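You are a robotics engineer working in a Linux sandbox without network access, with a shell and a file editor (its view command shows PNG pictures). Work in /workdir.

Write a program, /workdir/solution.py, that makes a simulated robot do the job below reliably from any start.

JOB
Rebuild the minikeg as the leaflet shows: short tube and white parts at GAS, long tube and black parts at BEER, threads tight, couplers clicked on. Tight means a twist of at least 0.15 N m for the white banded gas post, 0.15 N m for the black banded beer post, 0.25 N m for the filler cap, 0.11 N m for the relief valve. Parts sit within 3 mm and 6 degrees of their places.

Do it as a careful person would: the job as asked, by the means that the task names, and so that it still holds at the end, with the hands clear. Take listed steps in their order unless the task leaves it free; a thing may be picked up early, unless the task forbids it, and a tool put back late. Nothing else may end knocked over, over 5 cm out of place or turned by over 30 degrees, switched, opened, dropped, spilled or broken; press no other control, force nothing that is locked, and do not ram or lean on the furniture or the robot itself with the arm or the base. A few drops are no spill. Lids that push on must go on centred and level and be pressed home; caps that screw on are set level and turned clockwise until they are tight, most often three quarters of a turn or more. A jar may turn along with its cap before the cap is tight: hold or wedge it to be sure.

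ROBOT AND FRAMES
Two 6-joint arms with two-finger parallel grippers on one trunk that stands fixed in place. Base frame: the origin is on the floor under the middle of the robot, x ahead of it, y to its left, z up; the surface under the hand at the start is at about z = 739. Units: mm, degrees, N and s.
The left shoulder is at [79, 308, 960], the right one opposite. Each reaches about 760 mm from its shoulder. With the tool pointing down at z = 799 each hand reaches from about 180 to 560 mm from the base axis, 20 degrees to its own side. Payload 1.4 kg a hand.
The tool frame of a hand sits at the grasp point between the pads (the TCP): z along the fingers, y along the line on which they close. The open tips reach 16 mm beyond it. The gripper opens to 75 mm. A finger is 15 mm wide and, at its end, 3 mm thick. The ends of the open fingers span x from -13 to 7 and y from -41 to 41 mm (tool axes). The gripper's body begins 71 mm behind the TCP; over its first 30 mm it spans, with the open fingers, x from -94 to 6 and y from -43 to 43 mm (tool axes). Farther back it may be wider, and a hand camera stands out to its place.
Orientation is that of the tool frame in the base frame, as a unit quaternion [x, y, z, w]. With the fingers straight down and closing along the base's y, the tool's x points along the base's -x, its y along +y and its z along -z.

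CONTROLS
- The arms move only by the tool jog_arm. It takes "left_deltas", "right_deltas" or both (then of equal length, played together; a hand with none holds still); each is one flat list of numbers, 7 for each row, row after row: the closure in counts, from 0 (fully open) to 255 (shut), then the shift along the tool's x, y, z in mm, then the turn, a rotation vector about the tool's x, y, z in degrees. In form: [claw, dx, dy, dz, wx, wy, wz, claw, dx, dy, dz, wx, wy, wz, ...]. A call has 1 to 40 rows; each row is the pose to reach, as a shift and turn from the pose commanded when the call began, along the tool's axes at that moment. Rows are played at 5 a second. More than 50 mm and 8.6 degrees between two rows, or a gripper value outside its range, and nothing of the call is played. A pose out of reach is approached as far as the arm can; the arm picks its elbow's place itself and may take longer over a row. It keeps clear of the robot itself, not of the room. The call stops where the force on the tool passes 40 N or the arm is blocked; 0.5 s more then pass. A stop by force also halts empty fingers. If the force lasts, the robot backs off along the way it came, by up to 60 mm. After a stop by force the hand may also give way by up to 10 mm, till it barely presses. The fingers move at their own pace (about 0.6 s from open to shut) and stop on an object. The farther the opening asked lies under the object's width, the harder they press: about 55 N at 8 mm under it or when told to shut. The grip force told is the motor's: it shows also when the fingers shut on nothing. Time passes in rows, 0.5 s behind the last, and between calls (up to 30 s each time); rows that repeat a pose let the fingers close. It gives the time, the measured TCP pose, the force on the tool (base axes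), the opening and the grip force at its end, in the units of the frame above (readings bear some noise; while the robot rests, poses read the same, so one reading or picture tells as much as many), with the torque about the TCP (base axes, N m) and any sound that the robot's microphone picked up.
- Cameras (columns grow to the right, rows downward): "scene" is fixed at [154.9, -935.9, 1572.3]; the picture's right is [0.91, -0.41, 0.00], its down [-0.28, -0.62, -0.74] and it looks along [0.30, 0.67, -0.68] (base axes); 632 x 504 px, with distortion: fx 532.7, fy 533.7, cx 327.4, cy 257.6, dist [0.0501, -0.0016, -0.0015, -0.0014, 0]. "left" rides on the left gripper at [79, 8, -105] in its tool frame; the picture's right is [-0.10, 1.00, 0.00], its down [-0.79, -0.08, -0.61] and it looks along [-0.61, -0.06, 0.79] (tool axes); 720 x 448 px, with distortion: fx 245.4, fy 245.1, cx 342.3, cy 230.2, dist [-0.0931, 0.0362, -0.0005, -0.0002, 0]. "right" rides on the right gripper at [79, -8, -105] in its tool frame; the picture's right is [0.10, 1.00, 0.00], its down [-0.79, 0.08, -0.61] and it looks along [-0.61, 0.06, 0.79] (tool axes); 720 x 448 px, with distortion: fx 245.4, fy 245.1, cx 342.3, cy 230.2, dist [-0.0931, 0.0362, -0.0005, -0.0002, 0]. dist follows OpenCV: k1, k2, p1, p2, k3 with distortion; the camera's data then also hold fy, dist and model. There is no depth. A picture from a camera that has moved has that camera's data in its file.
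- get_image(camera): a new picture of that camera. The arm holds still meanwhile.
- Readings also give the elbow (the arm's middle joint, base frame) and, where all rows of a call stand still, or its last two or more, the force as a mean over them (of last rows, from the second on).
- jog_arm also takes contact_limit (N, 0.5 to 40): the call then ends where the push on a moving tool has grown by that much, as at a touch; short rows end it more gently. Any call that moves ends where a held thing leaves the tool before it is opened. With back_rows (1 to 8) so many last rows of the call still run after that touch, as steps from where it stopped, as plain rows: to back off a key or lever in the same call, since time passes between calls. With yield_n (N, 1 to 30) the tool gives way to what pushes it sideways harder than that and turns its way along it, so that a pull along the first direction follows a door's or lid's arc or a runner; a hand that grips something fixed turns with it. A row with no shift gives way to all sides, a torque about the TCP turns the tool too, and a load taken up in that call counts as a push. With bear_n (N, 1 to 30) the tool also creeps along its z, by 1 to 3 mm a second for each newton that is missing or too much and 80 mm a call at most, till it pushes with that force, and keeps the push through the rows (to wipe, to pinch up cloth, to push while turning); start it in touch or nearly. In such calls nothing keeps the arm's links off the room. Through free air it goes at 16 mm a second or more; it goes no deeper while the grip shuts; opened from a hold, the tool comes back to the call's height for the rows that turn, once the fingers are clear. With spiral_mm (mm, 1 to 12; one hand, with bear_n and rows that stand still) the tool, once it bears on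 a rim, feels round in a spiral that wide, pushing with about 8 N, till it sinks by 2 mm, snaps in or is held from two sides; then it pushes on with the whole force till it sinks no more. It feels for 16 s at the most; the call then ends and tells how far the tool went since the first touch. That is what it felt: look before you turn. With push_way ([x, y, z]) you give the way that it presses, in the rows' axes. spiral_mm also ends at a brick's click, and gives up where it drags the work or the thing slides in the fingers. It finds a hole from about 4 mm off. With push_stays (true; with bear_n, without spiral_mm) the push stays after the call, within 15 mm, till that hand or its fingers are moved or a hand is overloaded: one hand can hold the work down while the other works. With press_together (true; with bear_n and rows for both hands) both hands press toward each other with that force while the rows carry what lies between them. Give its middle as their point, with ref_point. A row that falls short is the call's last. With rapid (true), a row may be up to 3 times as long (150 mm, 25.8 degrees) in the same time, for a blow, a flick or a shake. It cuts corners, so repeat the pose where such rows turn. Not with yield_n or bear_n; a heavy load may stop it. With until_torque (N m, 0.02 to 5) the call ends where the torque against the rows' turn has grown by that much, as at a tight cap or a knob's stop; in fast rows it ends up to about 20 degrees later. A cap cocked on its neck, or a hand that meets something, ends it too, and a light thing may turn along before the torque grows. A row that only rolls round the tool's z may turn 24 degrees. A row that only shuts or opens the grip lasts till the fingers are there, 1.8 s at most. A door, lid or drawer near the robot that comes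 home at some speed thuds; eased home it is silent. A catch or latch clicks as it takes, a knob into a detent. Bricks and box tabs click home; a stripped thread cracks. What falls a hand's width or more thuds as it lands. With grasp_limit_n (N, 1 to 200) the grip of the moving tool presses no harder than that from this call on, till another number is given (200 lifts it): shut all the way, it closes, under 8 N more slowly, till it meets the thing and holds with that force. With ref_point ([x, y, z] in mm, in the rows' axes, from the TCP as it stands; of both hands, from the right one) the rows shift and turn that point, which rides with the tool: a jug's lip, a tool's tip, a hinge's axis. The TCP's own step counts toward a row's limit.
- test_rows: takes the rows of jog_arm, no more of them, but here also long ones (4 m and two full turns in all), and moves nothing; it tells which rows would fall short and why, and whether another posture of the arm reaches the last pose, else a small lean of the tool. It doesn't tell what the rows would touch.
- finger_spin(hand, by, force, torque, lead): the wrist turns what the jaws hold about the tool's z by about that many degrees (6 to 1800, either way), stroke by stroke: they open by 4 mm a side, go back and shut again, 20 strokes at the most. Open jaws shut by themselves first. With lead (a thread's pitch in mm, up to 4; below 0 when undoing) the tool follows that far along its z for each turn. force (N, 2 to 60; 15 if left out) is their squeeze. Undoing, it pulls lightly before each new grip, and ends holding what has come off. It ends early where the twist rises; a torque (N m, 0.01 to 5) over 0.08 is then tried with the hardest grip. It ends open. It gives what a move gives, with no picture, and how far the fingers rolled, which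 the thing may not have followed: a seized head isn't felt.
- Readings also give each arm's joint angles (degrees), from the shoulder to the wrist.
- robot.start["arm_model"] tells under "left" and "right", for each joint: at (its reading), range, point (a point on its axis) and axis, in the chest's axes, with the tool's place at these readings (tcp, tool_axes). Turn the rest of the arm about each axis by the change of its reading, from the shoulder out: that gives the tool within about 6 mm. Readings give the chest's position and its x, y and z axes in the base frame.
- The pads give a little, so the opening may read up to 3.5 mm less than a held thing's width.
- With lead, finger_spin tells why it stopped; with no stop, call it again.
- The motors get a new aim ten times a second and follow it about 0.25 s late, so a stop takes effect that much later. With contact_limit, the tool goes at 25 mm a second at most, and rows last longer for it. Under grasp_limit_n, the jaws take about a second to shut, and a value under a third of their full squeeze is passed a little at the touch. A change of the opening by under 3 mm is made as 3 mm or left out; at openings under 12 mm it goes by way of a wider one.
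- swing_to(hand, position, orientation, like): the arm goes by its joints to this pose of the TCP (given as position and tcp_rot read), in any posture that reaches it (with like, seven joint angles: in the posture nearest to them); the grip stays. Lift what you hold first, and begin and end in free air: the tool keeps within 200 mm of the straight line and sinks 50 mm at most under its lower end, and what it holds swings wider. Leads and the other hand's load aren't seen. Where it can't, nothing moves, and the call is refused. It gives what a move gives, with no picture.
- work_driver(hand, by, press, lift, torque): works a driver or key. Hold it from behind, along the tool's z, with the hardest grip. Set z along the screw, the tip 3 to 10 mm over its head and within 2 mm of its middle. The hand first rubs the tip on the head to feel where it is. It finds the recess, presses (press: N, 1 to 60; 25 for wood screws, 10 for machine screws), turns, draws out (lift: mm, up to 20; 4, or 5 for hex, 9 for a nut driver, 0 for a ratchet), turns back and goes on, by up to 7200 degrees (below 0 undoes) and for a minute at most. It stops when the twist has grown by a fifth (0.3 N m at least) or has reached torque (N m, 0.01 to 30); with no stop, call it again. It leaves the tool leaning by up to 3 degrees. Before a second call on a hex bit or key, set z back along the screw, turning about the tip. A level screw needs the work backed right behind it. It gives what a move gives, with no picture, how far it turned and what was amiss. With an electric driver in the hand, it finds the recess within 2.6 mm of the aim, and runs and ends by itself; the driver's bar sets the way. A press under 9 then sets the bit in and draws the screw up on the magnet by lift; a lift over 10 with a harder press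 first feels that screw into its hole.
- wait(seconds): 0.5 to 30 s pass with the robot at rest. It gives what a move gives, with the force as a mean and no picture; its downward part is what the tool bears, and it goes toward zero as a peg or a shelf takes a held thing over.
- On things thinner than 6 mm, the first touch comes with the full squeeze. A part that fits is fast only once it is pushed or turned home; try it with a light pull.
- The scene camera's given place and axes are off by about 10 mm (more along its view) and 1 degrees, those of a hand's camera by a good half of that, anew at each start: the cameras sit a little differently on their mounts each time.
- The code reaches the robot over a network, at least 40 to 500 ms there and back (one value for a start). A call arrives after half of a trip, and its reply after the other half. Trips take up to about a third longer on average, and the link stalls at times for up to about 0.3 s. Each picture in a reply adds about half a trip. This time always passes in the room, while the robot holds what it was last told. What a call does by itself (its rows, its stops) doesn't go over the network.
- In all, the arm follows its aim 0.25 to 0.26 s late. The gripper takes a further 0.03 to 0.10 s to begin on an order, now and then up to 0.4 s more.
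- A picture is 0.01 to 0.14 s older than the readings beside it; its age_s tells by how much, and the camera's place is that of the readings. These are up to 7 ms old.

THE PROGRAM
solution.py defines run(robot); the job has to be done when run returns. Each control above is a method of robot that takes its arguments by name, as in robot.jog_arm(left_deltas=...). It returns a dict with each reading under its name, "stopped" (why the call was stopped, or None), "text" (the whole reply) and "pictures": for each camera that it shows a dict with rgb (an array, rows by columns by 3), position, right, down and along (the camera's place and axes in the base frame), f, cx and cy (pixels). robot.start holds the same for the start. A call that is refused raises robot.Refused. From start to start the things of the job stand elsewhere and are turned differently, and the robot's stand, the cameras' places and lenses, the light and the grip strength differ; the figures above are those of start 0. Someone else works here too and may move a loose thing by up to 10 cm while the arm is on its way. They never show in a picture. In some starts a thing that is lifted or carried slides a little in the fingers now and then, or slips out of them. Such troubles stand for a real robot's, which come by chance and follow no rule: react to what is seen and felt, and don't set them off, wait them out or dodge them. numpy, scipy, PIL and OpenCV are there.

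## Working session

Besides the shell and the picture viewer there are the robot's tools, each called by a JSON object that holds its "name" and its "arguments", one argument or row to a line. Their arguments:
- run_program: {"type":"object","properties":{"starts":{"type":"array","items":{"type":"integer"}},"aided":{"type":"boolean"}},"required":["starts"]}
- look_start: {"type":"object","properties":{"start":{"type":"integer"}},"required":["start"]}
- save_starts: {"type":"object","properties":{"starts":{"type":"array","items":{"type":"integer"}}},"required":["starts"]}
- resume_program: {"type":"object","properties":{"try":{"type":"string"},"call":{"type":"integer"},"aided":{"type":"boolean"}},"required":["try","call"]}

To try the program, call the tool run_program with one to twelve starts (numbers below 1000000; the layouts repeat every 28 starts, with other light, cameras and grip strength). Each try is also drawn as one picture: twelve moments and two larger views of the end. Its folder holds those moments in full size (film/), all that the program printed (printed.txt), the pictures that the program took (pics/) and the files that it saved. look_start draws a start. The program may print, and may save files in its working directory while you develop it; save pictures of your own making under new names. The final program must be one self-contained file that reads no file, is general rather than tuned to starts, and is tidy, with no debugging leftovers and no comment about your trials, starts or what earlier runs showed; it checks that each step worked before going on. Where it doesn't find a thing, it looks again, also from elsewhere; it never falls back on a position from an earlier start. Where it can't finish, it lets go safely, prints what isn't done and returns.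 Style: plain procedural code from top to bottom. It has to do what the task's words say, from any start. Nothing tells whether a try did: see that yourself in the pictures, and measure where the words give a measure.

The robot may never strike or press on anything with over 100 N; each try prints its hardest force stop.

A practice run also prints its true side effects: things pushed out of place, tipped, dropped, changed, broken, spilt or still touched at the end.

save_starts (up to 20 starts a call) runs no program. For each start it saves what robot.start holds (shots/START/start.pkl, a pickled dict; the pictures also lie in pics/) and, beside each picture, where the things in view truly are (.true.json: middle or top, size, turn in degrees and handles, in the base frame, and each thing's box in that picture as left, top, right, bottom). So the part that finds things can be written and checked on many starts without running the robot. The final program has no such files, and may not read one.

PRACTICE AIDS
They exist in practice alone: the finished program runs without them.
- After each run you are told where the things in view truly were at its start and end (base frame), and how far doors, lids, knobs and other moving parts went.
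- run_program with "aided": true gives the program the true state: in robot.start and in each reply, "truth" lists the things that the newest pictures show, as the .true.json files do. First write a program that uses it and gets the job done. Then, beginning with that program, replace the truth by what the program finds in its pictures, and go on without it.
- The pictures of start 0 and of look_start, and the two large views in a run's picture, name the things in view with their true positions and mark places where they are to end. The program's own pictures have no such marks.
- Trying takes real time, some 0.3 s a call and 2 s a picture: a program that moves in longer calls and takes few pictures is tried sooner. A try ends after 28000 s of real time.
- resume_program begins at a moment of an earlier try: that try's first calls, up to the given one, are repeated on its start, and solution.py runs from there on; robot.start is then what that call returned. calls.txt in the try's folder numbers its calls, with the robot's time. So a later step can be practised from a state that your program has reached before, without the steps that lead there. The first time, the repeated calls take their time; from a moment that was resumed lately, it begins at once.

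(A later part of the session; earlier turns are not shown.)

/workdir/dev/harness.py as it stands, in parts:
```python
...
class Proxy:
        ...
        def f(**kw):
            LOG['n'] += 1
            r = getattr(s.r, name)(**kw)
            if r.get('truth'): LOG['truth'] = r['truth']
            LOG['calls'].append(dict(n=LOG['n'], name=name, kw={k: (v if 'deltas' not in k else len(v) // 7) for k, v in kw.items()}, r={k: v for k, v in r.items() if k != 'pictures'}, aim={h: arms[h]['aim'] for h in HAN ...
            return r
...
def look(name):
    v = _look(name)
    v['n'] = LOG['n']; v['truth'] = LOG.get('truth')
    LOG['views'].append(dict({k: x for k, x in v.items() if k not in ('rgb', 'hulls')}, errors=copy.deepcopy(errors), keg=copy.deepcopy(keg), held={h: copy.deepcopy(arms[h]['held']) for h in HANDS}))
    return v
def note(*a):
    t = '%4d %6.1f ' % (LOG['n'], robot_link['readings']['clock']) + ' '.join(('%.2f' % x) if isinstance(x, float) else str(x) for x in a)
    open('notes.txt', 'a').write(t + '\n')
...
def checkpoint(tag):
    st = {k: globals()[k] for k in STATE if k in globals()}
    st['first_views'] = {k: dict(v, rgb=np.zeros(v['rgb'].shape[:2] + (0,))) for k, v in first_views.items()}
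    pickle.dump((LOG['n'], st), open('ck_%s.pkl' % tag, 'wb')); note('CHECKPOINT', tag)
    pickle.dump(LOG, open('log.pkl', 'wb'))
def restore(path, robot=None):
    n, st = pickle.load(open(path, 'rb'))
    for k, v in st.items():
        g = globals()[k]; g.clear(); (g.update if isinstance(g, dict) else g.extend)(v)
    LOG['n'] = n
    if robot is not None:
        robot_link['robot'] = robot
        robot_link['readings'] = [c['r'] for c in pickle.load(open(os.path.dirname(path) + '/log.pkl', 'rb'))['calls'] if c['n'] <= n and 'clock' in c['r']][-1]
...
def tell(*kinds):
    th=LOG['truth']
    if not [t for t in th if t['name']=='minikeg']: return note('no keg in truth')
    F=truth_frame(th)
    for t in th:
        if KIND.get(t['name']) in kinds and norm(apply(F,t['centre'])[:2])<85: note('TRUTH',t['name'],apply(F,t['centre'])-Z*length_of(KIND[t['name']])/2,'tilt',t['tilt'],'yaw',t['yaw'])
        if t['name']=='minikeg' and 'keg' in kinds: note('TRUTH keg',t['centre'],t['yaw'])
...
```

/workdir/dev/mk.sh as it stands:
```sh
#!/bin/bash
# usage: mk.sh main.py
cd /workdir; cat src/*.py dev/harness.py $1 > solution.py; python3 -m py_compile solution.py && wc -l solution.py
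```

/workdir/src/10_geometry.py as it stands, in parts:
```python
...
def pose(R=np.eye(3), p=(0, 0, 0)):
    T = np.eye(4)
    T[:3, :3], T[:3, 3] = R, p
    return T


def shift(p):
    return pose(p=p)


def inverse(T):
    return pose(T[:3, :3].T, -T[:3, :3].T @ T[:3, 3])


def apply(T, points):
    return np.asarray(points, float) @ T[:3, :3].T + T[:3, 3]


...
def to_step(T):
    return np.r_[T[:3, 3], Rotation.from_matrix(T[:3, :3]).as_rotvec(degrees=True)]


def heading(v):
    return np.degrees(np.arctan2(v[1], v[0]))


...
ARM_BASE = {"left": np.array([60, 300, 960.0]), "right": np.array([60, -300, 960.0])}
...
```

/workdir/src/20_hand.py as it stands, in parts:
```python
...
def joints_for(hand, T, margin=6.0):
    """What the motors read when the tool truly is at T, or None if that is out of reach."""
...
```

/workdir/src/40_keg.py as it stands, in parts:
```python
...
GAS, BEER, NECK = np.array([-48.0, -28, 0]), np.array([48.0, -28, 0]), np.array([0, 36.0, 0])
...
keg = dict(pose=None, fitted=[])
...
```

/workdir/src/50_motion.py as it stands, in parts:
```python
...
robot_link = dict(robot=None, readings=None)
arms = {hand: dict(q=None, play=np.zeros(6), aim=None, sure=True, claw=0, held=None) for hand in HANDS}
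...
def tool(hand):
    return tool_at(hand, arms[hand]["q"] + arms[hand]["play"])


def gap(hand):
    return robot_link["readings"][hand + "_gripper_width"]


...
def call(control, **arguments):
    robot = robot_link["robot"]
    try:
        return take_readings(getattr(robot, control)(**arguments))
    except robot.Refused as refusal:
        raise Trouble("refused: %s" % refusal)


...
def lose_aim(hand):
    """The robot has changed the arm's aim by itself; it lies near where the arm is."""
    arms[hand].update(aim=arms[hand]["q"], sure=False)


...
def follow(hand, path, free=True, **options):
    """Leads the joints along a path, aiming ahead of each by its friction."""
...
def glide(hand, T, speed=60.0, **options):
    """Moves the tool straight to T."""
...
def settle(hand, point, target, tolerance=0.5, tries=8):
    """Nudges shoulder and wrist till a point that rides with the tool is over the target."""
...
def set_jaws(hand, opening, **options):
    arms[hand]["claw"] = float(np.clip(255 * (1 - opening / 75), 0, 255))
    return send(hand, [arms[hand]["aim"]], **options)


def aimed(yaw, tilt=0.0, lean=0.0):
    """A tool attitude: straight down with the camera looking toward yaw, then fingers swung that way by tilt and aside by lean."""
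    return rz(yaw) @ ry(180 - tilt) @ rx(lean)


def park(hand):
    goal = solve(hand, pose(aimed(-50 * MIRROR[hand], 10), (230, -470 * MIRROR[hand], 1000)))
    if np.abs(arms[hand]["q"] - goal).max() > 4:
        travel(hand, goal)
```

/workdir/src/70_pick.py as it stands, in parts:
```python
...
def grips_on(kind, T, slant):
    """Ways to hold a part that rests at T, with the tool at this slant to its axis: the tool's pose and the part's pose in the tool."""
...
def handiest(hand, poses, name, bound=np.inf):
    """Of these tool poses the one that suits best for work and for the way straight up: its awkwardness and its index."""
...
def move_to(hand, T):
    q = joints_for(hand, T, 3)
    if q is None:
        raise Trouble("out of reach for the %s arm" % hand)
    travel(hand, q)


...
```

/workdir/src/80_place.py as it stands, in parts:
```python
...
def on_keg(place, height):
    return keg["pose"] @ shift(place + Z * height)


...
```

View /workdir/start0/pics/000_scene.png

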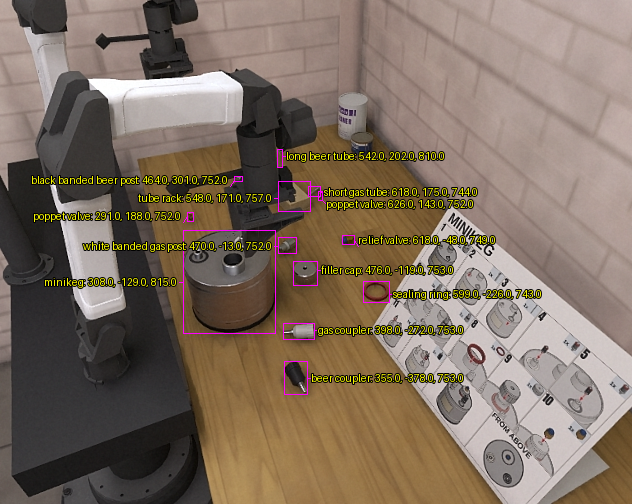

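```bash
cd /workdir; cat runs/017_start4/notes.txt; ls runs/017_start4 runs/017_start4/pics runs/017_start4/film; cat dev/v1.py dev/v2.py dev/v3.py dev/s1.py dev/mont.py; tail -30 runs/016_start8/notes.txt
```

```text
 198  292.0 DETOUR gas post left -110 4.68 [236.68 430.23 756.33] [ 0.16 -0.99  0.  ]
 205  305.2 pick fit gas post 0.50 396 [-0.37  0.34 -2.87  1.   -0.91  0.23]
 210  312.9 at grasp [-0.3  -0.29  0.09  0.13  0.1   0.01]
 211  314.4 width 24.80 29.30
 212  316.7 lifted 24.80 None
 218  327.3 PLAN gas post left -50 6.55
 224  334.4 pick fit gas post 0.32 497 [ 2.03 -1.07 -0.39 -0.84 -0.14  0.02]
 229  342.2 at grasp [ 0.44 -0.97  0.36  0.05  0.05 -0.46]
 230  343.8 width 24.40 27.10
 231  346.0 lifted 24.40 None
 235  357.0   anchor left 0.71 149 [ 1.61 -0.9  -0.15  0.4   0.03  0.2 ]
 236  357.0   anchor right 0.81 216 [-0.4   1.08  0.63 -0.06 -0.08  0.03]
 236  357.0 held fit 0.43 423 [ 1.95 -2.02 -0.7   5.53  0.98  0.  ]
 237  360.1 settle 0.26
 238  360.1   anchor left 0.66 209 [ 1.24 -1.34 -0.04 -0.42  0.12  0.15]
 239  360.1   anchor right 0.79 204 [-0.4   1.19  0.69 -0.03 -0.08 -0.01]
 239  360.1 held fit 0.43 427 [-0.41 -0.31 -0.09  1.33 -0.27 -0.  ]
 241  362.8 settle 0.19
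 241  362.8  tip [ 0.19  0.   17.86] axis [0.78 1.36] F [1.4, -0.4, -1.3] w 24.40 None []
 241  362.8 TRUTH white banded gas post [-46.95 -26.38  19.5 ] tilt 7 yaw 44.00
 241  362.8 CHECKPOINT lined gas post
 242  364.4 4 tip [ 0.19 -0.41  9.84] axis [0.15 0.46] F [-3.2, -1.0, 0.4] w 24.40 None []
 243  365.9 8 tip [ 0.69 -0.28  7.01] axis [0.02 0.37] F [-2.6, -0.3, 0.4] w 24.40 None []
 244  367.4 12 tip [0.32 0.82 6.71] axis [ 0.04 -0.37] F [-2.5, -0.3, 4.0] w 24.40 None []
 245  368.9 15 tip [0.15 0.89 6.29] axis [-0.26 -0.67] F [-1.7, -0.8, 3.7] w 24.40 None []
 246  368.9   anchor left 0.69 224 [ 1.64 -0.77 -0.84 -0.5   0.11 -0.09]
 247  368.9   anchor right 0.81 192 [-0.45  1.25  0.63 -0.05 -0.06 -0.  ]
 247  368.9 held fit 0.58 425 [-0.51 -0.12  0.37  2.64 -3.44  0.03]
 247  368.9  tip [-0.6   0.11  6.7 ] axis [3.3 1.8] F [-1.7, -0.8, 3.7] w 24.40 None []
 247  368.9 TRUTH white banded gas post [-46.95 -26.38   9.5 ] tilt 4 yaw 45.00
 247  368.9 CHECKPOINT down gas post
 252  374.1 TRUTH white banded gas post [-46.95 -26.38   8.5 ] tilt 6 yaw 44.00
 252  374.1 CHECKPOINT done gas post
 252  374.1 CHECKPOINT end
runs/017_start4:
calls.txt
ck_done gas post.pkl
ck_down gas post.pkl
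ck_end.pkl
ck_lined gas post.pkl
film
film.png
log.pkl
notes.txt
pics
printed.txt
solution.py

runs/017_start4/film:
00_0s.png
01_18s.png
02_47s.png
03_66s.png
04_85s.png
05_110s.png
06_138s.png
07_178s.png
08_210s.png
09_259s.png
10_331s.png
11_375s.png

runs/017_start4/pics:
230_right.json
230_right.png
235_left.json
235_left.png
238_left.json
238_left.png
256_left.json
256_left.png
259_left.json
259_left.png
271_left.json
271_left.png
272_right.json
272_right.png
274_left.json
274_left.png
275_right.json
275_right.png
283_left.json
283_left.png
284_right.json
284_right.png
288_left.json
288_left.png
289_right.json
289_right.png
exec(open('/workdir/dev/off.py').read())
ims=[]
for a in sys.argv[2:]:
    d,ns=a.split(':'); L=load_run(d)
    for n in map(int,ns.split(',')):
        vs=[anchored(get_view(L,m,False)) for m in (n-1,n)]
        h=[h for h in HANDS if vs[0]['held'][h]][0]; H=vs[0]['held'][h]; k=H['kind']
        f=fit_part(vs,k,tool_at(h,vs[0]['q'][h])@H['grip'],[2,2,2,3,3,3],(8,4,2)); T=f['pose']
        P=inverse(keg['pose'])@T; print(d,n,k,round(f['match'],2),P[:3,3],np.degrees(P[:2,2]))
        for v in vs: ims+=[zoom(v,middle_of(k,T),float(sys.argv[1]),320),zoom(v,middle_of(k,T),float(sys.argv[1]),320,[outline_pts(v,k,T)])]
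mont(ims,'tmp/a.png',4)
exec(open('/workdir/dev/off.py').read())
PROFILES['stub']=np.array([(0,8,1),(15,8,1),(16,7,1),(16,5.5,3),(12.8,4.1,3)]); PROFILES['neck']=np.array([(0,21,1),(24,21,1),(24,19,3),(22,17.7,3)])
L=load_run('014_start5'); ims=[]
parts['stub']=dict(kind='stub',pose=on_keg(BEER,0)); parts['neck']=dict(kind='neck',pose=on_keg(NECK,0))
for l in open(L['dir']+'/notes.txt'):
    w=l.split()
    if w[2]!='SHOT': continue
    n=' '.join(w[3:-2])
    if not any(a==w[0] or a==n for a in sys.argv[1:]): continue
    v=get_view(L,int(w[0])); v['cylinders']=[]; k=parts[n]['kind']
    if k in('stub','neck'): v=anchored(v); T=parts[n]['pose']
    else:
        f=fit_part([v],k,parts[n]['pose'],[2,2,2,.5,.5,2],(20,8,4,2)); T=f['pose']; print(l.strip(),round(f['match'],2),f['moved'])
    Lk=length_of(k)
    c=middle_of(k,T) if 'tube' not in k else apply(T,Z*(Lk-8))
    ims.append(zoom(v,c,max(radius_of(k)*1.2,Lk*.6,15) if 'tube' not in k else 15,400,[outline_pts(v,k,T)[::2]],gamma=.8))
mont(ims,'tmp/a.png',4)
exec(open('/workdir/dev/off.py').read())
L=load_run('017_start4'); ims=[]
for ns in ((202,205),(221,224),(235,236),(246,247)):
    vs=[get_view(L,n) for n in ns]
    t=[t for v in vs for t in v['truth'] if 'gas post' in t['name']][0]; F=truth_frame(run_truth(L))
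    if ns[0]>230: vs=[anchored(v) for v in vs]
    T=truth_pose(t,F); f=fit_part(vs,'gas post',T,[2,2,2,4,4,4],(8,4,2)); print(t,f['match'],f['moved'])
    ims+=[zoom(v,middle_of('gas post',T),32,380,[outline_pts(v,'gas post',f['pose'])[::2]]) for v in vs]
mont(ims,'tmp/a.png',4)
exec(open('/workdir/dev/off.py').read())
L=load_run(sys.argv[1])
V=[get_view(L,v) for v in L['views'][3:-1]]
xs,ys=np.arange(820,100,-2.),np.arange(520,-700,-2.)
ims=[]
for v in V:
    im,sh=top_view(v,v['rgb'],xs,ys,bench_z())
    g=np.stack(np.broadcast_arrays(xs[:,None],ys[None],bench_z()),-1).reshape(-1,3)
    c=coverage(v,g).reshape(sh.shape)
    im=(im*(c>0)[...,None])[...,::-1].astype(np.uint8).copy()
    cv2.putText(im,str(v['n']),(5,30),0,1,(0,255,255),2); ims.append(im)
mont(ims,'tmp/a.png',4,0.65)
print(errors)
import sys, cv2, numpy as np
def mont(files, out, cols=2, scale=1, rot180=False, crop=None):
    ims=[]
    for f in files:
        im=cv2.imread(f) if isinstance(f,str) else f
        if crop: im=im[crop[1]:crop[3],crop[0]:crop[2]]
        if rot180: im=im[::-1,::-1]
        im=cv2.resize(im,None,fx=scale,fy=scale,interpolation=cv2.INTER_CUBIC if scale>=1 else cv2.INTER_AREA)
        if isinstance(f,str): cv2.putText(im,f.split('/')[-1][:-4],(3,14),0,0.45,(0,255,255),1)
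        ims.append(im)
    H=max(i.shape[0] for i in ims);W=max(i.shape[1] for i in ims)
    ims=[cv2.copyMakeBorder(i,0,H-i.shape[0],0,W-i.shape[1],0) for i in ims]
    while len(ims)%cols: ims.append(np.zeros_like(ims[0]))
    cv2.imwrite(out,np.vstack([np.hstack(ims[i:i+cols]) for i in range(0,len(ims),cols)]))
if __name__=='__main__':
    import argparse
    a=argparse.ArgumentParser(); a.add_argument('files',nargs='+'); a.add_argument('-c',type=int,default=2); a.add_argument('-s',type=float,default=1); a.add_argument('-r',action='store_true'); a.add_argument('-k',type=int,nargs=4); a.add_argument('-o',default='/workdir/tmp/a.png')
    a=a.parse_args(); mont(a.files,a.o,a.c,a.s,a.r,a.k)
 166  253.7 CHECKPOINT done poppet
 166  253.7 PLAN poppet2 left 30 4.48
 173  266.4 pick fit poppet2 0.57 241 [-0.33  0.66 -0.38 -0.61 -0.67  0.  ]
 176  271.8 at grasp [-0.64  0.5  -0.4   0.06  0.03 -0.13]
 177  273.5 width 9.50 33.80
 178  275.6 lifted 9.50 None
 182  296.3   anchor left 0.79 226 [-0.56 -0.05  0.64 -0.22  0.11  0.01]
 183  296.3   anchor right 0.82 254 [-1.27  0.81  1.23  0.13  0.02  0.11]
 183  296.3 held fit 0.52 147 [ 0.41 -0.57  1.1   1.37  1.87 -0.  ]
 186  300.7 settle 0.80
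 187  300.7   anchor left 0.76 228 [-1.01  0.17  0.44 -0.09  0.14  0.  ]
 188  300.7   anchor right 0.83 237 [-1.18  0.7   1.28  0.08 -0.03  0.13]
 188  300.7 held fit 0.53 146 [-0.05 -0.47  0.4  -0.19  0.41 -0.  ]
 190  303.4 settle 0.20
 190  303.4  tip [ 0.19  0.03 20.23] axis [-0.21  0.35] F [1.5, -3.0, 0.6] w 9.50 None []
 190  303.4 TRUTH poppet valve [-49.  -27.   10.5] tilt 0 yaw -106.00
 190  303.4 TRUTH poppet valve [ 48.  -28.   19.5] tilt 2 yaw 123.00
 190  303.4 CHECKPOINT lined poppet2
 191  305.4 6 tip [-0.13  0.35 12.2 ] axis [-0.18  0.05] F [1.8, -2.0, 0.5] w 9.50 None []
 192  305.4   anchor left 0.76 242 [-0.93  0.01  0.81 -0.01  0.03 -0.1 ]
 193  305.4   anchor right 0.83 233 [-1.23  0.74  1.21  0.11 -0.02  0.14]
 193  305.4 held fit 0.53 122 [-0.31  0.49  1.22 -1.89 -1.35  0.01]
 193  305.4  tip [-0.17  0.36 13.44] axis [-2.09 -1.27] F [1.8, -2.0, 0.5] w 9.50 None []
 193  305.4 TRUTH poppet valve [-49.  -27.   10.5] tilt 0 yaw -106.00
 193  305.4 TRUTH poppet valve [ 48.  -28.   11.5] tilt 2 yaw 123.00
 193  305.4 CHECKPOINT down poppet2
 197  308.9 TRUTH poppet valve [-49.  -27.   10.5] tilt 0 yaw -106.00
 197  308.9 TRUTH poppet valve [ 48.  -27.   10.5] tilt 0 yaw 123.00
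 197  308.9 CHECKPOINT done poppet2
 197  308.9 CHECKPOINT end
```

View /workdir/runs/017_start4/film.png

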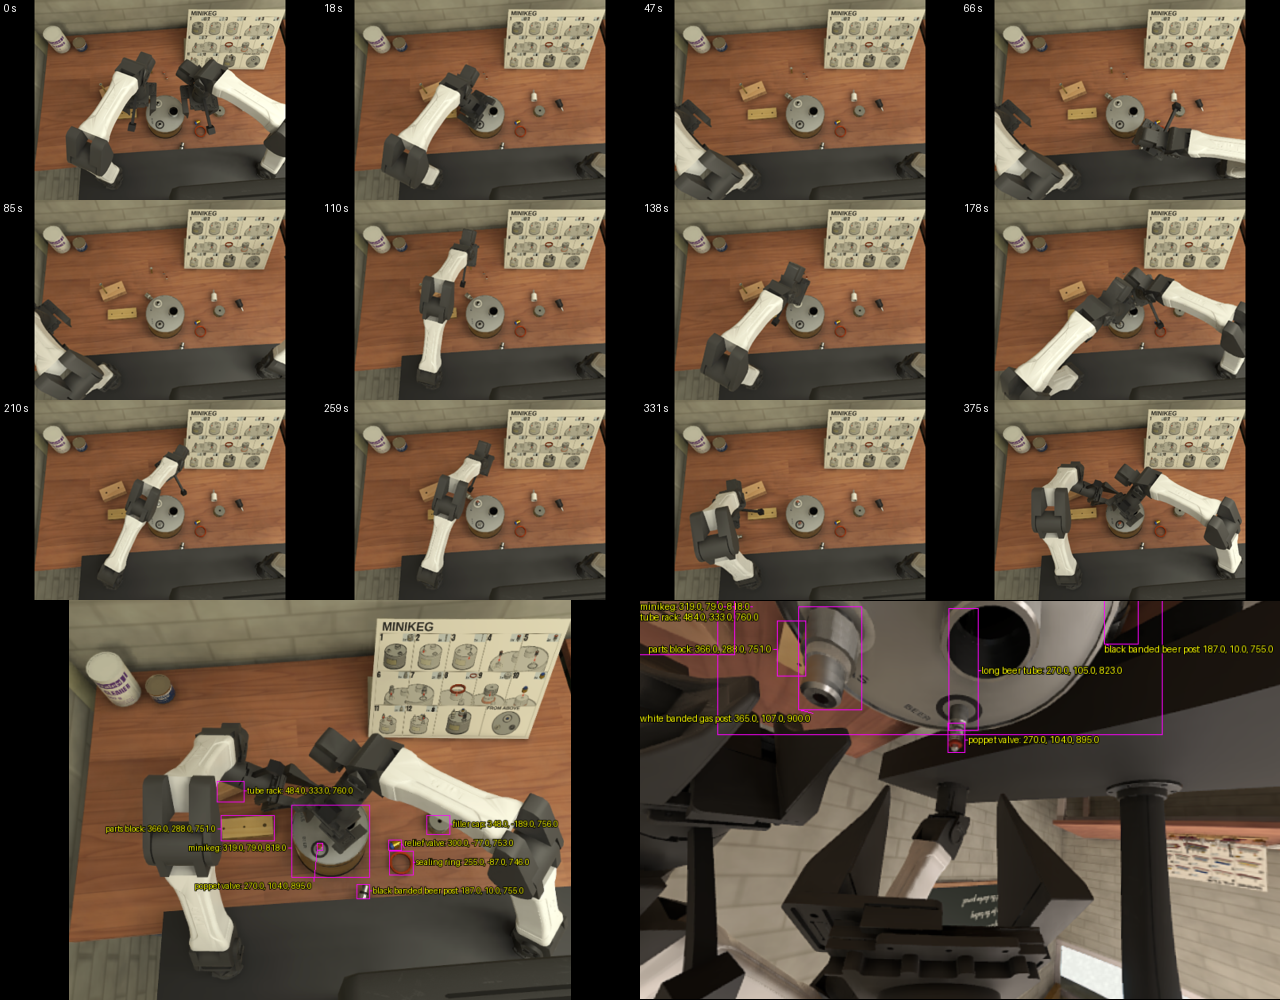

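```bash
cd /workdir; cat runs/017_start4/printed.txt; tail -12 runs/017_start4/calls.txt; cat shots/0/pics/000_scene.true.json | head -c 3500; ls shots
```

```text
cpu 5 real 103 calls 252
241 362.8 s jog_arm
242 364.4 s jog_arm
243 365.9 s jog_arm
244 367.4 s jog_arm
245 368.9 s jog_arm
246 369.1 s get_image
247 369.4 s get_image
248 370.9 s jog_arm
249 372.0 s jog_arm
250 374.1 s jog_arm
251 374.2 s get_image
252 374.5 s get_image
{"time_s": 0.0, "things": [{"name": "minikeg", "centre": [308.0, -129.0, 815.0], "size": [174.0, 171.0, 152.0], "yaw": -174.0, "tilt": 0, "foot_top_z": [739.0, 891.0], "box": [183, 230, 275, 333]}, {"name": "short gas tube", "centre": [618.0, 175.0, 744.0], "size": [14.0, 14.0, 52.0], "yaw": 110.0, "tilt": 87, "foot_top_z": [734.0, 754.0], "box": [308, 186, 320, 196]}, {"name": "poppet valve", "centre": [291.0, 188.0, 752.0], "size": [11.0, 11.0, 27.0], "yaw": -104.0, "tilt": 0, "foot_top_z": [739.0, 766.0], "box": [187, 212, 193, 221]}, {"name": "long beer tube", "centre": [542.0, 202.0, 810.0], "size": [14.0, 14.0, 130.0], "yaw": -81.0, "tilt": 0, "foot_top_z": [745.0, 875.0], "box": [277, 149, 282, 167]}, {"name": "poppet valve", "centre": [626.0, 143.0, 752.0], "size": [11.0, 11.0, 27.0], "yaw": 164.0, "tilt": 0, "foot_top_z": [739.0, 766.0], "box": [318, 191, 322, 200]}, {"name": "sealing ring", "centre": [599.0, -226.0, 743.0], "size": [55.0, 54.0, 8.0], "yaw": 83.0, "tilt": 0, "foot_top_z": [739.0, 747.0], "box": [363, 281, 389, 302]}, {"name": "white banded gas post", "centre": [470.0, -13.0, 752.0], "size": [26.0, 26.0, 41.0], "yaw": -159.0, "tilt": 90, "foot_top_z": [739.0, 764.0], "box": [278, 237, 296, 253]}, {"name": "gas coupler", "centre": [398.0, -272.0, 753.0], "size": [30.0, 30.0, 60.0], "yaw": 159.0, "tilt": 94, "foot_top_z":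 [736.0, 770.0], "box": [283, 323, 314, 339]}, {"name": "black banded beer post", "centre": [464.0, 301.0, 752.0], "size": [26.0, 26.0, 41.0], "yaw": -51.0, "tilt": 90, "foot_top_z": [739.0, 764.0], "box": [234, 176, 242, 181]}, {"name": "beer coupler", "centre": [355.0, -378.0, 753.0], "size": [30.0, 30.0, 60.0], "yaw": -87.0, "tilt": 94, "foot_top_z": [736.0, 770.0], "box": [284, 361, 307, 394]}, {"name": "filler cap", "centre": [476.0, -119.0, 753.0], "size": [54.0, 53.0, 28.0], "yaw": -103.0, "tilt": 0, "foot_top_z": [739.0, 767.0], "box": [293, 261, 317, 285]}, {"name": "relief valve", "centre": [618.0, -48.0, 749.0], "size": [21.0, 20.0, 30.0], "yaw": -91.0, "tilt": 90, "foot_top_z": [739.0, 759.0], "box": [342, 235, 354, 244]}, {"name": "parts block", "centre": [424.0, 135.0, 748.0], "size": [140.0, 50.0, 18.0], "yaw": -93.0, "tilt": 0, "foot_top_z": [739.0, 757.0]}, {"name": "tube rack", "centre": [548.0, 171.0, 757.0], "size": [120.0, 60.0, 36.0], "yaw": -81.0, "tilt": 0, "foot_top_z": [739.0, 775.0], "box": [278, 181, 310, 211]}]}0
1
10
11
12
13
14
15
16
17
18
19
2
20
21
22
23
24
25
26
27
28
29
3
4
5
6
7
8
9
```

```bash
cd /workdir; cat > dev/m5.py <<'E'
def main(robot):
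    restore('/workdir/runs/017_start4/ck_done gas post.pkl',robot)
    name='gas post'; hand='left'; park('right')
    P=on_keg(GAS,8)
    keg['fitted']=[f for f in keg['fitted'] if f[0][0]>0]
    picks=list(grips_on(name,P,0))
    c,i=handiest(hand,[T for T,_ in picks],name); T,grip=picks[i]
    T=T@shift([-3.3,0,0]) if False else pose(T[:3,:3],np.r_[P[:2,3],T[2,3]])
    note('q',joints_for(hand,T),c)
    move_to(hand,shift(Z*60)@T); glide(hand,T,40); note(settle(hand,np.zeros(3),T[:3,3],0.5))
    look(hand); tell(name,'keg')
    checkpoint('over')
    for k in range(3):
        r=call('finger_spin',hand=hand,by=360,force=15,torque=0.22,lead=2.0); lose_aim(hand)
        note(r['text']); look(hand); tell(name,'keg'); note('tool',to_step(inverse(T)@tool(hand)))
E
dev/mk.sh dev/m5.py
```

```text
1370 solution.py
```

{"name": "resume_program", "arguments": {
  "try": "runs/017_start4",
  "call": 252,
  "aided": true
}}

```text
start 4: the program ran to its end; ended at 472 s after 11 calls; force stops 0; side effects: kh gas post is still touched; picture: runs/018_start4/film.png
truly, at the start (base frame, mm): minikeg middle [319.0, 79.0, 818.0], turned -178.0 degrees; short gas tube middle [587.0, 134.0, 768.0], turned 70.0 degrees; poppet valve middle [546.0, 57.0, 756.0], turned -76.0 degrees; long beer tube middle [473.0, 363.0, 813.0], turned -69.0 degrees; poppet valve middle [576.0, 70.0, 756.0], turned 87.0 degrees; sealing ring middle [255.0, -87.0, 746.0], turned 152.0 degrees; white banded gas post middle [447.0, 153.0, 755.0], turned -133.0 degrees; gas coupler middle [435.0, -174.0, 756.0], turned -6.0 degrees; black banded beer post middle [187.0, 10.0, 755.0], turned -20.0 degrees; beer coupler middle [371.0, -296.0, 756.0], turned -163.0 degrees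; filler cap middle [348.0, -189.0, 756.0], turned -153.0 degrees; relief valve middle [300.0, -77.0, 753.0], turned -157.0 degrees; parts block middle [366.0, 288.0, 751.0], turned -89.0 degrees; tube rack middle [484.0, 333.0, 760.0], turned -69.0 degrees
truly, at the end (base frame, mm): minikeg middle [319.0, 79.0, 818.0], turned -178.0 degrees; poppet valve middle [271.0, 105.0, 895.0], turned 67.0 degrees; sealing ring middle [255.0, -87.0, 746.0], turned 152.0 degrees; white banded gas post middle [366.0, 109.0, 898.0], turned -7.0 degrees; gas coupler middle [435.0, -174.0, 756.0], turned -6.0 degrees; black banded beer post middle [187.0, 10.0, 755.0], turned -20.0 degrees; beer coupler middle [371.0, -296.0, 756.0], turned -163.0 degrees; filler cap middle [348.0, -189.0, 756.0], turned -153.0 degrees; relief valve middle [300.0, -77.0, 753.0], turned -157.0 degrees; parts block middle [366.0, 288.0, 751.0], turned -89.0 degrees; tube rack middle [484.0, 333.0, 760.0], turned -69.0 degrees
cpu 0 real 197 calls 263
```

```bash
cd /workdir; cat runs/018_start4/notes.txt
```

```text
 253  378.3 q [-38.17  25.2   90.6   61.92   0.33  48.61] 2.21
 256  385.2 0.22
 257  385.2 TRUTH keg [319.0, 79.0, 818.0] -178.00
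 257  385.2 TRUTH white banded gas post [-46.95 -26.38   8.5 ] tilt 6 yaw 44.00
 257  385.2 CHECKPOINT over
 258  412.3 clock: 412.3
left_position: [357.2, 104.3, 897.8]
left_tcp_rot: [0.977, 0.213, 0.007, 0.008]
left_force: [2.5, -2.3, 0.4]
left_torque: [-0.08, 0.01, 0.24]
left_gripper_width: 24.4
left_grip_force: 17.0
left_joint angles: [39.8, 15.2, 0.0, 106.4, 57.1, 90.1, -115.6]
left_elbow: [129.1, 243.1, 1215.0]
right_position: [230.0, -470.2, 1000.2]
right_tcp_rot: [0.422, 0.902, -0.037, 0.08]
right_force: [3.0, -1.9, 2.2]
right_torque: [0.02, -0.02, 0.01]
right_gripper_width: 75.1
right_grip_force: 0.1
right_joint angles: [-45.4, -6.4, 0.0, 105.1, 71.2, 90.8, 4.6]
right_elbow: [53.1, -293.2, 1222.0]
chest position: [0.1, -0.0, 960.1]
chest axes: [[1.0, 0.0, 0.0], [0.0, 1.0, 0.0], [0.0, 0.0, 1.0]]
fingers rolled: 53.0
strokes: 4
stopped: the arm has no room for the strokes
 259  412.3 TRUTH keg [319.0, 79.0, 818.0] -178.00
 259  412.3 TRUTH white banded gas post [-45.98 -27.41   8.5 ] tilt 7 yaw 4.00
 259  412.3 tool [-0.89 -6.63  8.52  1.02  0.49 68.45]
 260  447.1 clock: 447.1
left_position: [351.9, 103.3, 891.4]
left_tcp_rot: [0.978, 0.209, 0.002, 0.007]
left_force: [2.5, -3.4, 0.4]
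left_torque: [-0.13, 0.06, 0.24]
left_gripper_width: 21.8
left_grip_force: 15.1
left_joint angles: [40.3, 15.2, 0.0, 107.8, 56.2, 89.8, -115.6]
left_elbow: [128.0, 242.1, 1214.9]
right_position: [230.0, -470.2, 1000.2]
right_tcp_rot: [0.422, 0.902, -0.037, 0.08]
right_force: [4.0, -1.9, 2.7]
right_torque: [-0.01, 0.0, 0.03]
right_gripper_width: 75.1
right_grip_force: 0.1
right_joint angles: [-45.4, -6.4, 0.0, 105.1, 71.2, 90.8, 4.6]
right_elbow: [53.1, -293.2, 1222.0]
chest position: [0.1, -0.0, 960.1]
chest axes: [[1.0, 0.0, 0.0], [0.0, 1.0, 0.0], [0.0, 0.0, 1.0]]
fingers rolled: 3.0
strokes: 3
stopped: the arm has no room for the strokes
 261  447.1 TRUTH keg [319.0, 79.0, 818.0] -177.00
 261  447.1 TRUTH white banded gas post [-46.51 -27.6    8.5 ] tilt 6 yaw -8.00
 261  447.1 tool [ -1.65 -11.63  14.63   1.51   0.3   68.95]
 262  471.2 clock: 471.2
left_position: [345.7, 99.9, 890.6]
left_tcp_rot: [0.979, 0.204, -0.005, 0.004]
left_force: [0.2, -1.0, 1.7]
left_mean force: [0.73, -0.89, 1.51]
left_torque: [0.04, 0.04, 0.01]
left_gripper_width: 0.0
left_grip_force: 13.1
left_joint angles: [41.1, 15.3, 0.0, 107.7, 57.0, 89.2, -115.3]
left_elbow: [127.0, 241.1, 1214.9]
right_position: [230.3, -469.9, 1000.1]
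right_tcp_rot: [0.42, 0.903, -0.036, 0.08]
right_force: [0.5, -0.3, 0.5]
right_mean force: [0.28, -0.09, -0.01]
right_torque: [0.03, -0.01, 0.01]
right_gripper_width: 75.1
right_grip_force: 0.1
right_joint angles: [-45.3, -6.4, 0.0, 105.1, 71.2, 90.7, 4.6]
right_elbow: [53.1, -293.2, 1222.0]
chest position: [0.1, -0.0, 960.1]
chest axes: [[1.0, 0.0, 0.0], [0.0, 1.0, 0.0], [0.0, 0.0, 1.0]]
fingers rolled: 1.0
strokes: 1
stopped: the grip shut on nothing
 263  471.2 TRUTH keg [319.0, 79.0, 818.0] -178.00
 263  471.2 TRUTH white banded gas post [-48.02 -28.34   6.5 ] tilt 0 yaw -7.00
 263  471.2 tool [ -5.14 -17.6   15.01   2.33  -0.15  69.57]
 263  471.2 CHECKPOINT end
```

```bash
cd /workdir; cat > dev/m5.py <<'E'
def main(robot):
    restore('/workdir/runs/018_start4/ck_end.pkl',robot)
    name='gas post'; hand='left'
    glide(hand,shift([-4,0,0])@tool(hand)); glide(hand,shift(Z*70)@tool(hand)); set_jaws(hand,42)
    P=on_keg(GAS,6.5)
    spot=apply(P,Z*(14+16.3-7))
    base=heading(spot-ARM_BASE[hand])
    at=lambda a,dz=0: pose(aimed(base-a),spot+Z*dz)
    move_to(hand,at(-90,50)); look(hand); tell(name,'keg')
    glide(hand,at(-90),40)
    for k in range(6):
        note('settle',settle(hand,np.zeros(3),spot,0.5))
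        set_jaws(hand,0,grasp_limit_n=20); note('w',gap(hand)); checkpoint('s%d'%k)
        for a in (-45,0,45,90):
            path=[joints_for(hand,at(b)) for b in np.linspace(a-45,a,6)[1:]]
            r=follow(hand,path,free=False,until_torque=0.25)
            note(a,to_step(inverse(at(a))@tool(hand)),r[hand+'_force'],r[hand+'_torque'],gap(hand),r['stopped'],[l for l in r['text'].split('\n') if 'sound' in l.lower()])
            look(hand); tell(name,'keg')
            if r['stopped']: return
        set_jaws(hand,42); look(hand); tell(name)
        follow(hand,[joints_for(hand,at(b)) for b in np.linspace(90,-90,16)[1:]],rapid=True)
E
dev/mk.sh dev/m5.py
```

```text
1376 solution.py
```

{"name": "resume_program", "arguments": {
  "try": "runs/018_start4",
  "call": 263,
  "aided": true
}}

```text
start 4: the program ran to its end; ended at 627 s after 96 calls; force stops 0; side effects: none; picture: runs/019_start4/film.png
truly, at the start (base frame, mm): minikeg middle [319.0, 79.0, 818.0], turned -178.0 degrees; short gas tube middle [587.0, 134.0, 768.0], turned 70.0 degrees; poppet valve middle [546.0, 57.0, 756.0], turned -76.0 degrees; long beer tube middle [473.0, 363.0, 813.0], turned -69.0 degrees; poppet valve middle [576.0, 70.0, 756.0], turned 87.0 degrees; sealing ring middle [255.0, -87.0, 746.0], turned 152.0 degrees; white banded gas post middle [447.0, 153.0, 755.0], turned -133.0 degrees; gas coupler middle [435.0, -174.0, 756.0], turned -6.0 degrees; black banded beer post middle [187.0, 10.0, 755.0], turned -20.0 degrees; beer coupler middle [371.0, -296.0, 756.0], turned -163.0 degrees; filler cap middle [348.0, -189.0, 756.0], turned -153.0 degrees; relief valve middle [300.0, -77.0, 753.0], turned -157.0 degrees; parts block middle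 [366.0, 288.0, 751.0], turned -89.0 degrees; tube rack middle [484.0, 333.0, 760.0], turned -69.0 degrees
truly, at the end (base frame, mm): minikeg middle [320.0, 79.0, 818.0], turned -178.0 degrees; poppet valve middle [271.0, 105.0, 895.0], turned 67.0 degrees; sealing ring middle [255.0, -87.0, 746.0], turned 152.0 degrees; white banded gas post middle [367.0, 109.0, 893.0], turned 12.0 degrees; gas coupler middle [435.0, -174.0, 756.0], turned -6.0 degrees; black banded beer post middle [187.0, 10.0, 755.0], turned -20.0 degrees; beer coupler middle [371.0, -296.0, 756.0], turned -163.0 degrees; filler cap middle [348.0, -189.0, 756.0], turned -153.0 degrees; relief valve middle [300.0, -77.0, 753.0], turned -157.0 degrees; parts block middle [366.0, 288.0, 751.0], turned -89.0 degrees; tube rack middle [484.0, 333.0, 760.0], turned -69.0 degrees
cpu 1 real 275 calls 359
```

```bash
cd /workdir; cat runs/019_start4/notes.txt
```

```text
 268  480.3 TRUTH keg [319.0, 79.0, 818.0] -178.00
 268  480.3 TRUTH white banded gas post [-48.02 -28.34   6.5 ] tilt 0 yaw -7.00
 275  489.7 settle 0.65
 276  491.8 w 24.80
 276  491.8 CHECKPOINT s0
 277  495.4 -45 [ 1.98  1.68  0.6  -0.11  0.91 -0.05] [-4.9, 3.5, 0.5] [0.0, -0.02, 0.08] 24.80 None []
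 278  495.4 TRUTH keg [319.0, 79.0, 818.0] -178.00
 278  495.4 TRUTH white banded gas post [-48.02 -28.34   5.5 ] tilt 0 yaw -52.00
 279  498.6 0 [ 2.95  0.9   0.74  0.32  0.83 -0.29] [-3.5, 3.4, 1.0] [0.09, -0.04, 0.09] 24.80 None []
 280  498.6 TRUTH keg [319.0, 79.0, 818.0] -178.00
 280  498.6 TRUTH white banded gas post [-48.02 -28.34   5.5 ] tilt 0 yaw -97.00
 281  501.7 45 [ 2.82 -0.22  1.37  0.29  0.4  -0.51] [5.4, -3.0, 2.5] [-0.01, -0.06, 0.05] 24.80 None []
 282  501.7 TRUTH keg [319.0, 79.0, 818.0] -178.00
 282  501.7 TRUTH white banded gas post [-48.02 -28.34   5.5 ] tilt 0 yaw -141.00
 283  504.8 90 [ 2.03 -0.9   1.38  0.26  0.12 -0.48] [4.2, -1.7, 1.5] [-0.02, 0.02, 0.06] 24.80 None []
 284  504.8 TRUTH keg [319.0, 79.0, 818.0] -178.00
 284  504.8 TRUTH white banded gas post [-48.02 -28.34   5.5 ] tilt 0 yaw 174.00
 286  506.2 TRUTH white banded gas post [-48.02 -28.34   5.5 ] tilt 0 yaw 174.00
 290  513.5 settle 0.34
 291  515.6 w 24.80
 291  515.6 CHECKPOINT s1
 292  518.9 -45 [ 0.6   1.95  0.9  -0.28  0.63 -0.22] [-5.1, 2.5, 0.1] [-0.02, -0.1, 0.03] 24.80 None []
 293  518.9 TRUTH keg [319.0, 79.0, 818.0] -178.00
 293  518.9 TRUTH white banded gas post [-48.02 -28.34   5.5 ] tilt 0 yaw 129.00
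 294  522.0 0 [ 1.79  0.85  1.19  0.04  0.47 -0.38] [-5.4, 3.6, 0.6] [0.0, -0.13, 0.07] 24.80 None []
 295  522.0 TRUTH keg [319.0, 79.0, 818.0] -178.00
 295  522.0 TRUTH white banded gas post [-48.02 -28.34   5.5 ] tilt 0 yaw 84.00
 296  525.1 45 [ 1.46 -0.06  1.56  0.27  0.34 -0.79] [4.4, -2.2, 0.8] [0.01, -0.13, 0.05] 24.80 None []
 297  525.1 TRUTH keg [320.0, 79.0, 818.0] -178.00
 297  525.1 TRUTH white banded gas post [-47.02 -28.38   4.5 ] tilt 0 yaw 40.00
 298  528.3 90 [ 1.21 -1.07  1.71  0.14  0.03 -0.63] [0.7, 0.6, 0.1] [-0.1, -0.08, 0.09] 24.80 None []
 299  528.3 TRUTH keg [320.0, 79.0, 818.0] -178.00
 299  528.3 TRUTH white banded gas post [-47.02 -28.38   4.5 ] tilt 0 yaw -5.00
 301  529.6 TRUTH white banded gas post [-47.02 -28.38   4.5 ] tilt 0 yaw -5.00
 304  535.8 settle 0.43
 305  537.9 w 24.80
 305  537.9 CHECKPOINT s2
 306  542.0 -45 [ 1.65  1.39  1.22 -0.21  0.57 -0.59] [-4.0, 2.8, 0.8] [0.0, 0.0, 0.06] 24.80 None []
 307  542.0 TRUTH keg [320.0, 79.0, 818.0] -178.00
 307  542.0 TRUTH white banded gas post [-47.02 -28.38   4.5 ] tilt 0 yaw -49.00
 308  545.1 0 [ 2.79  1.25  1.34  0.11  0.85 -0.48] [-8.0, 4.9, 0.4] [0.0, -0.16, 0.11] 24.80 None []
 309  545.1 TRUTH keg [320.0, 79.0, 818.0] -178.00
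 309  545.1 TRUTH white banded gas post [-47.02 -28.38   4.5 ] tilt 0 yaw -94.00
 310  548.3 45 [ 2.85  0.15  1.74  0.36  0.37 -0.5 ] [1.2, -0.7, 0.0] [0.02, -0.2, 0.09] 24.80 None []
 311  548.3 TRUTH keg [320.0, 79.0, 818.0] -178.00
 311  548.3 TRUTH white banded gas post [-47.02 -28.38   4.5 ] tilt 0 yaw -139.00
 312  551.4 90 [ 2.24 -0.49  1.76  0.25  0.07 -0.73] [4.8, -3.4, 2.2] [-0.06, -0.07, 0.04] 24.80 None []
 313  551.4 TRUTH keg [320.0, 79.0, 818.0] -178.00
 313  551.4 TRUTH white banded gas post [-47.02 -28.38   4.5 ] tilt 0 yaw 176.00
 315  552.7 TRUTH white banded gas post [-47.02 -28.38   4.5 ] tilt 0 yaw 176.00
 318  559.0 settle 0.26
 319  561.1 w 24.80
 319  561.1 CHECKPOINT s3
 320  564.4 -45 [ 1.04  1.45  0.82 -0.28  0.5  -0.71] [-2.0, 2.4, -0.8] [0.11, 0.14, 0.05] 24.80 None []
 321  564.4 TRUTH keg [320.0, 79.0, 818.0] -178.00
 321  564.4 TRUTH white banded gas post [-47.02 -28.38   3.5 ] tilt 0 yaw 132.00
 322  567.5 0 [ 2.11  1.19  0.88  0.09  0.69 -0.43] [-3.3, 2.5, 0.8] [0.18, -0.06, 0.11] 24.80 None []
 323  567.5 TRUTH keg [320.0, 79.0, 818.0] -178.00
 323  567.5 TRUTH white banded gas post [-47.02 -28.38   3.5 ] tilt 0 yaw 87.00
 324  570.7 45 [ 2.3   0.24  1.27  0.24  0.31 -0.42] [5.0, -3.2, 1.4] [0.04, -0.01, 0.05] 24.80 None []
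 325  570.7 TRUTH keg [320.0, 79.0, 818.0] -178.00
 325  570.7 TRUTH white banded gas post [-47.02 -28.38   3.5 ] tilt 0 yaw 42.00
 326  573.8 90 [ 1.91 -0.74  1.26  0.2   0.13 -0.85] [3.8, -1.5, 1.0] [-0.07, -0.14, 0.05] 24.80 None []
 327  573.8 TRUTH keg [320.0, 79.0, 818.0] -178.00
 327  573.8 TRUTH white banded gas post [-47.02 -28.38   3.5 ] tilt 0 yaw -2.00
 329  575.1 TRUTH white banded gas post [-47.02 -28.38   3.5 ] tilt 0 yaw -2.00
 332  581.4 settle 0.34
 333  583.5 w 24.80
 333  583.5 CHECKPOINT s4
 334  587.6 -45 [ 0.97  1.82  0.58  0.04  0.38 -0.83] [-4.2, 2.8, 0.4] [0.1, 0.06, 0.09] 24.80 None []
 335  587.6 TRUTH keg [320.0, 79.0, 818.0] -178.00
 335  587.6 TRUTH white banded gas post [-47.02 -28.38   3.5 ] tilt 0 yaw -46.00
 336  590.8 0 [ 1.75  1.03  0.88  0.1   0.57 -0.41] [-3.8, 2.5, -0.3] [-0.05, -0.02, 0.09] 24.80 None []
 337  590.8 TRUTH keg [320.0, 79.0, 818.0] -178.00
 337  590.8 TRUTH white banded gas post [-47.02 -28.38   2.5 ] tilt 0 yaw -91.00
 338  593.9 45 [ 2.04  0.33  1.16  0.44  0.43 -0.99] [3.7, -3.1, 1.1] [0.0, -0.15, 0.07] 24.80 None []
 339  593.9 TRUTH keg [320.0, 79.0, 818.0] -178.00
 339  593.9 TRUTH white banded gas post [-48.02 -28.34   2.5 ] tilt 0 yaw -135.00
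 340  597.0 90 [ 1.91 -0.46  1.33  0.3   0.01 -0.6 ] [4.8, -2.4, 1.0] [0.03, -0.07, 0.06] 24.80 None []
 341  597.0 TRUTH keg [320.0, 79.0, 818.0] -178.00
 341  597.0 TRUTH white banded gas post [-47.02 -28.38   2.5 ] tilt 0 yaw -180.00
 343  598.5 TRUTH white banded gas post [-47.02 -28.38   2.5 ] tilt 0 yaw -180.00
 347  605.8 settle 0.62
 348  608.1 w 24.80
 348  608.1 CHECKPOINT s5
 349  611.8 -45 [ 0.5   1.52 -0.08 -0.28  0.62 -0.64] [-2.5, 2.1, -1.0] [0.01, -0.01, 0.09] 24.80 None []
 350  611.8 TRUTH keg [320.0, 79.0, 818.0] -178.00
 350  611.8 TRUTH white banded gas post [-48.02 -28.34   2.5 ] tilt 0 yaw 137.00
 351  614.9 0 [ 1.51  1.11  0.2   0.23  0.54 -0.8 ] [-3.6, 3.2, 0.1] [0.07, -0.08, 0.04] 24.80 None []
 352  614.9 TRUTH keg [320.0, 79.0, 818.0] -178.00
 352  614.9 TRUTH white banded gas post [-48.02 -28.34   2.5 ] tilt 0 yaw 92.00
 353  618.1 45 [ 1.63  0.31  0.69  0.26  0.18 -0.84] [3.7, -1.4, 2.0] [-0.05, -0.07, 0.09] 24.80 None []
 354  618.1 TRUTH keg [320.0, 79.0, 818.0] -178.00
 354  618.1 TRUTH white banded gas post [-48.02 -28.34   2.5 ] tilt 0 yaw 48.00
 355  621.7 90 [ 1.31 -0.55  0.64  0.08 -0.05 -1.02] [5.0, -2.7, 0.6] [-0.04, 0.04, 0.11] 24.10 None []
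 356  621.7 TRUTH keg [320.0, 79.0, 818.0] -178.00
 356  621.7 TRUTH white banded gas post [-48.02 -28.34   1.5 ] tilt 0 yaw 12.00
 358  623.0 TRUTH white banded gas post [-48.02 -28.34   1.5 ] tilt 0 yaw 12.00
 359  627.3 CHECKPOINT end
```

```bash
cd /workdir; cat > dev/m5.py <<'E'
def main(robot):
    restore('/workdir/runs/019_start4/ck_end.pkl',robot)
    name='gas post'; hand='left'
    P=on_keg(GAS,2)
    spot=apply(P,Z*(14+16.3-9))
    base=heading(spot-ARM_BASE[hand])
    at=lambda a,dz=0: pose(aimed(base-a),spot+Z*dz)
    glide(hand,at(-90),40)
    for k,f in enumerate((20,35,200)):
        a0=-90+60*k
        note('settle',settle(hand,np.zeros(3),spot,0.5))
        set_jaws(hand,0,grasp_limit_n=f); note('w',gap(hand),robot_link['readings'][hand+'_grip_force']); checkpoint('s%d'%k)
        for a in range(a0+15,a0+61,15):
            path=[joints_for(hand,at(b)) for b in np.linspace(a-15,a,4)[1:]]
            r=follow(hand,path+path[-1:]*2,free=False)
            note(a,to_step(inverse(at(a))@tool(hand)),r[hand+'_force'],r[hand+'_torque'],gap(hand),r['stopped'],[l for l in r['text'].split('\n') if 'sound' in l.lower()],'lag',arms[hand]['aim']-arms[hand]['q'])
            look(hand); tell(name,'keg')
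            if r['stopped']: return
        set_jaws(hand,42); look(hand); tell(name)
E
dev/mk.sh dev/m5.py
```

```text
1374 solution.py
```

{"name": "resume_program", "arguments": {
  "try": "runs/019_start4",
  "call": 359,
  "aided": true
}}

```text
start 4: the program ran to its end; ended at 672 s after 40 calls; force stops 0; side effects: none; picture: runs/020_start4/film.png
truly, at the start (base frame, mm): minikeg middle [319.0, 79.0, 818.0], turned -178.0 degrees; short gas tube middle [587.0, 134.0, 768.0], turned 70.0 degrees; poppet valve middle [546.0, 57.0, 756.0], turned -76.0 degrees; long beer tube middle [473.0, 363.0, 813.0], turned -69.0 degrees; poppet valve middle [576.0, 70.0, 756.0], turned 87.0 degrees; sealing ring middle [255.0, -87.0, 746.0], turned 152.0 degrees; white banded gas post middle [447.0, 153.0, 755.0], turned -133.0 degrees; gas coupler middle [435.0, -174.0, 756.0], turned -6.0 degrees; black banded beer post middle [187.0, 10.0, 755.0], turned -20.0 degrees; beer coupler middle [371.0, -296.0, 756.0], turned -163.0 degrees; filler cap middle [348.0, -189.0, 756.0], turned -153.0 degrees; relief valve middle [300.0, -77.0, 753.0], turned -157.0 degrees; parts block middle [366.0, 288.0, 751.0], turned -89.0 degrees; tube rack middle [484.0, 333.0, 760.0], turned -69.0 degrees
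truly, at the end (base frame, mm): minikeg middle [320.0, 79.0, 818.0], turned -178.0 degrees; long beer tube middle [271.0, 105.0, 823.0], turned -118.0 degrees; poppet valve middle [271.0, 105.0, 895.0], turned 66.0 degrees; sealing ring middle [255.0, -87.0, 746.0], turned 152.0 degrees; white banded gas post middle [367.0, 109.0, 893.0], turned -11.0 degrees; gas coupler middle [435.0, -174.0, 756.0], turned -6.0 degrees; black banded beer post middle [187.0, 10.0, 755.0], turned -20.0 degrees; beer coupler middle [371.0, -296.0, 756.0], turned -163.0 degrees; filler cap middle [348.0, -189.0, 756.0], turned -153.0 degrees; relief valve middle [300.0, -77.0, 753.0], turned -157.0 degrees; parts block middle [366.0, 288.0, 751.0], turned -89.0 degrees; tube rack middle [484.0, 333.0, 760.0], turned -69.0 degrees
cpu 0 real 104 calls 399
```

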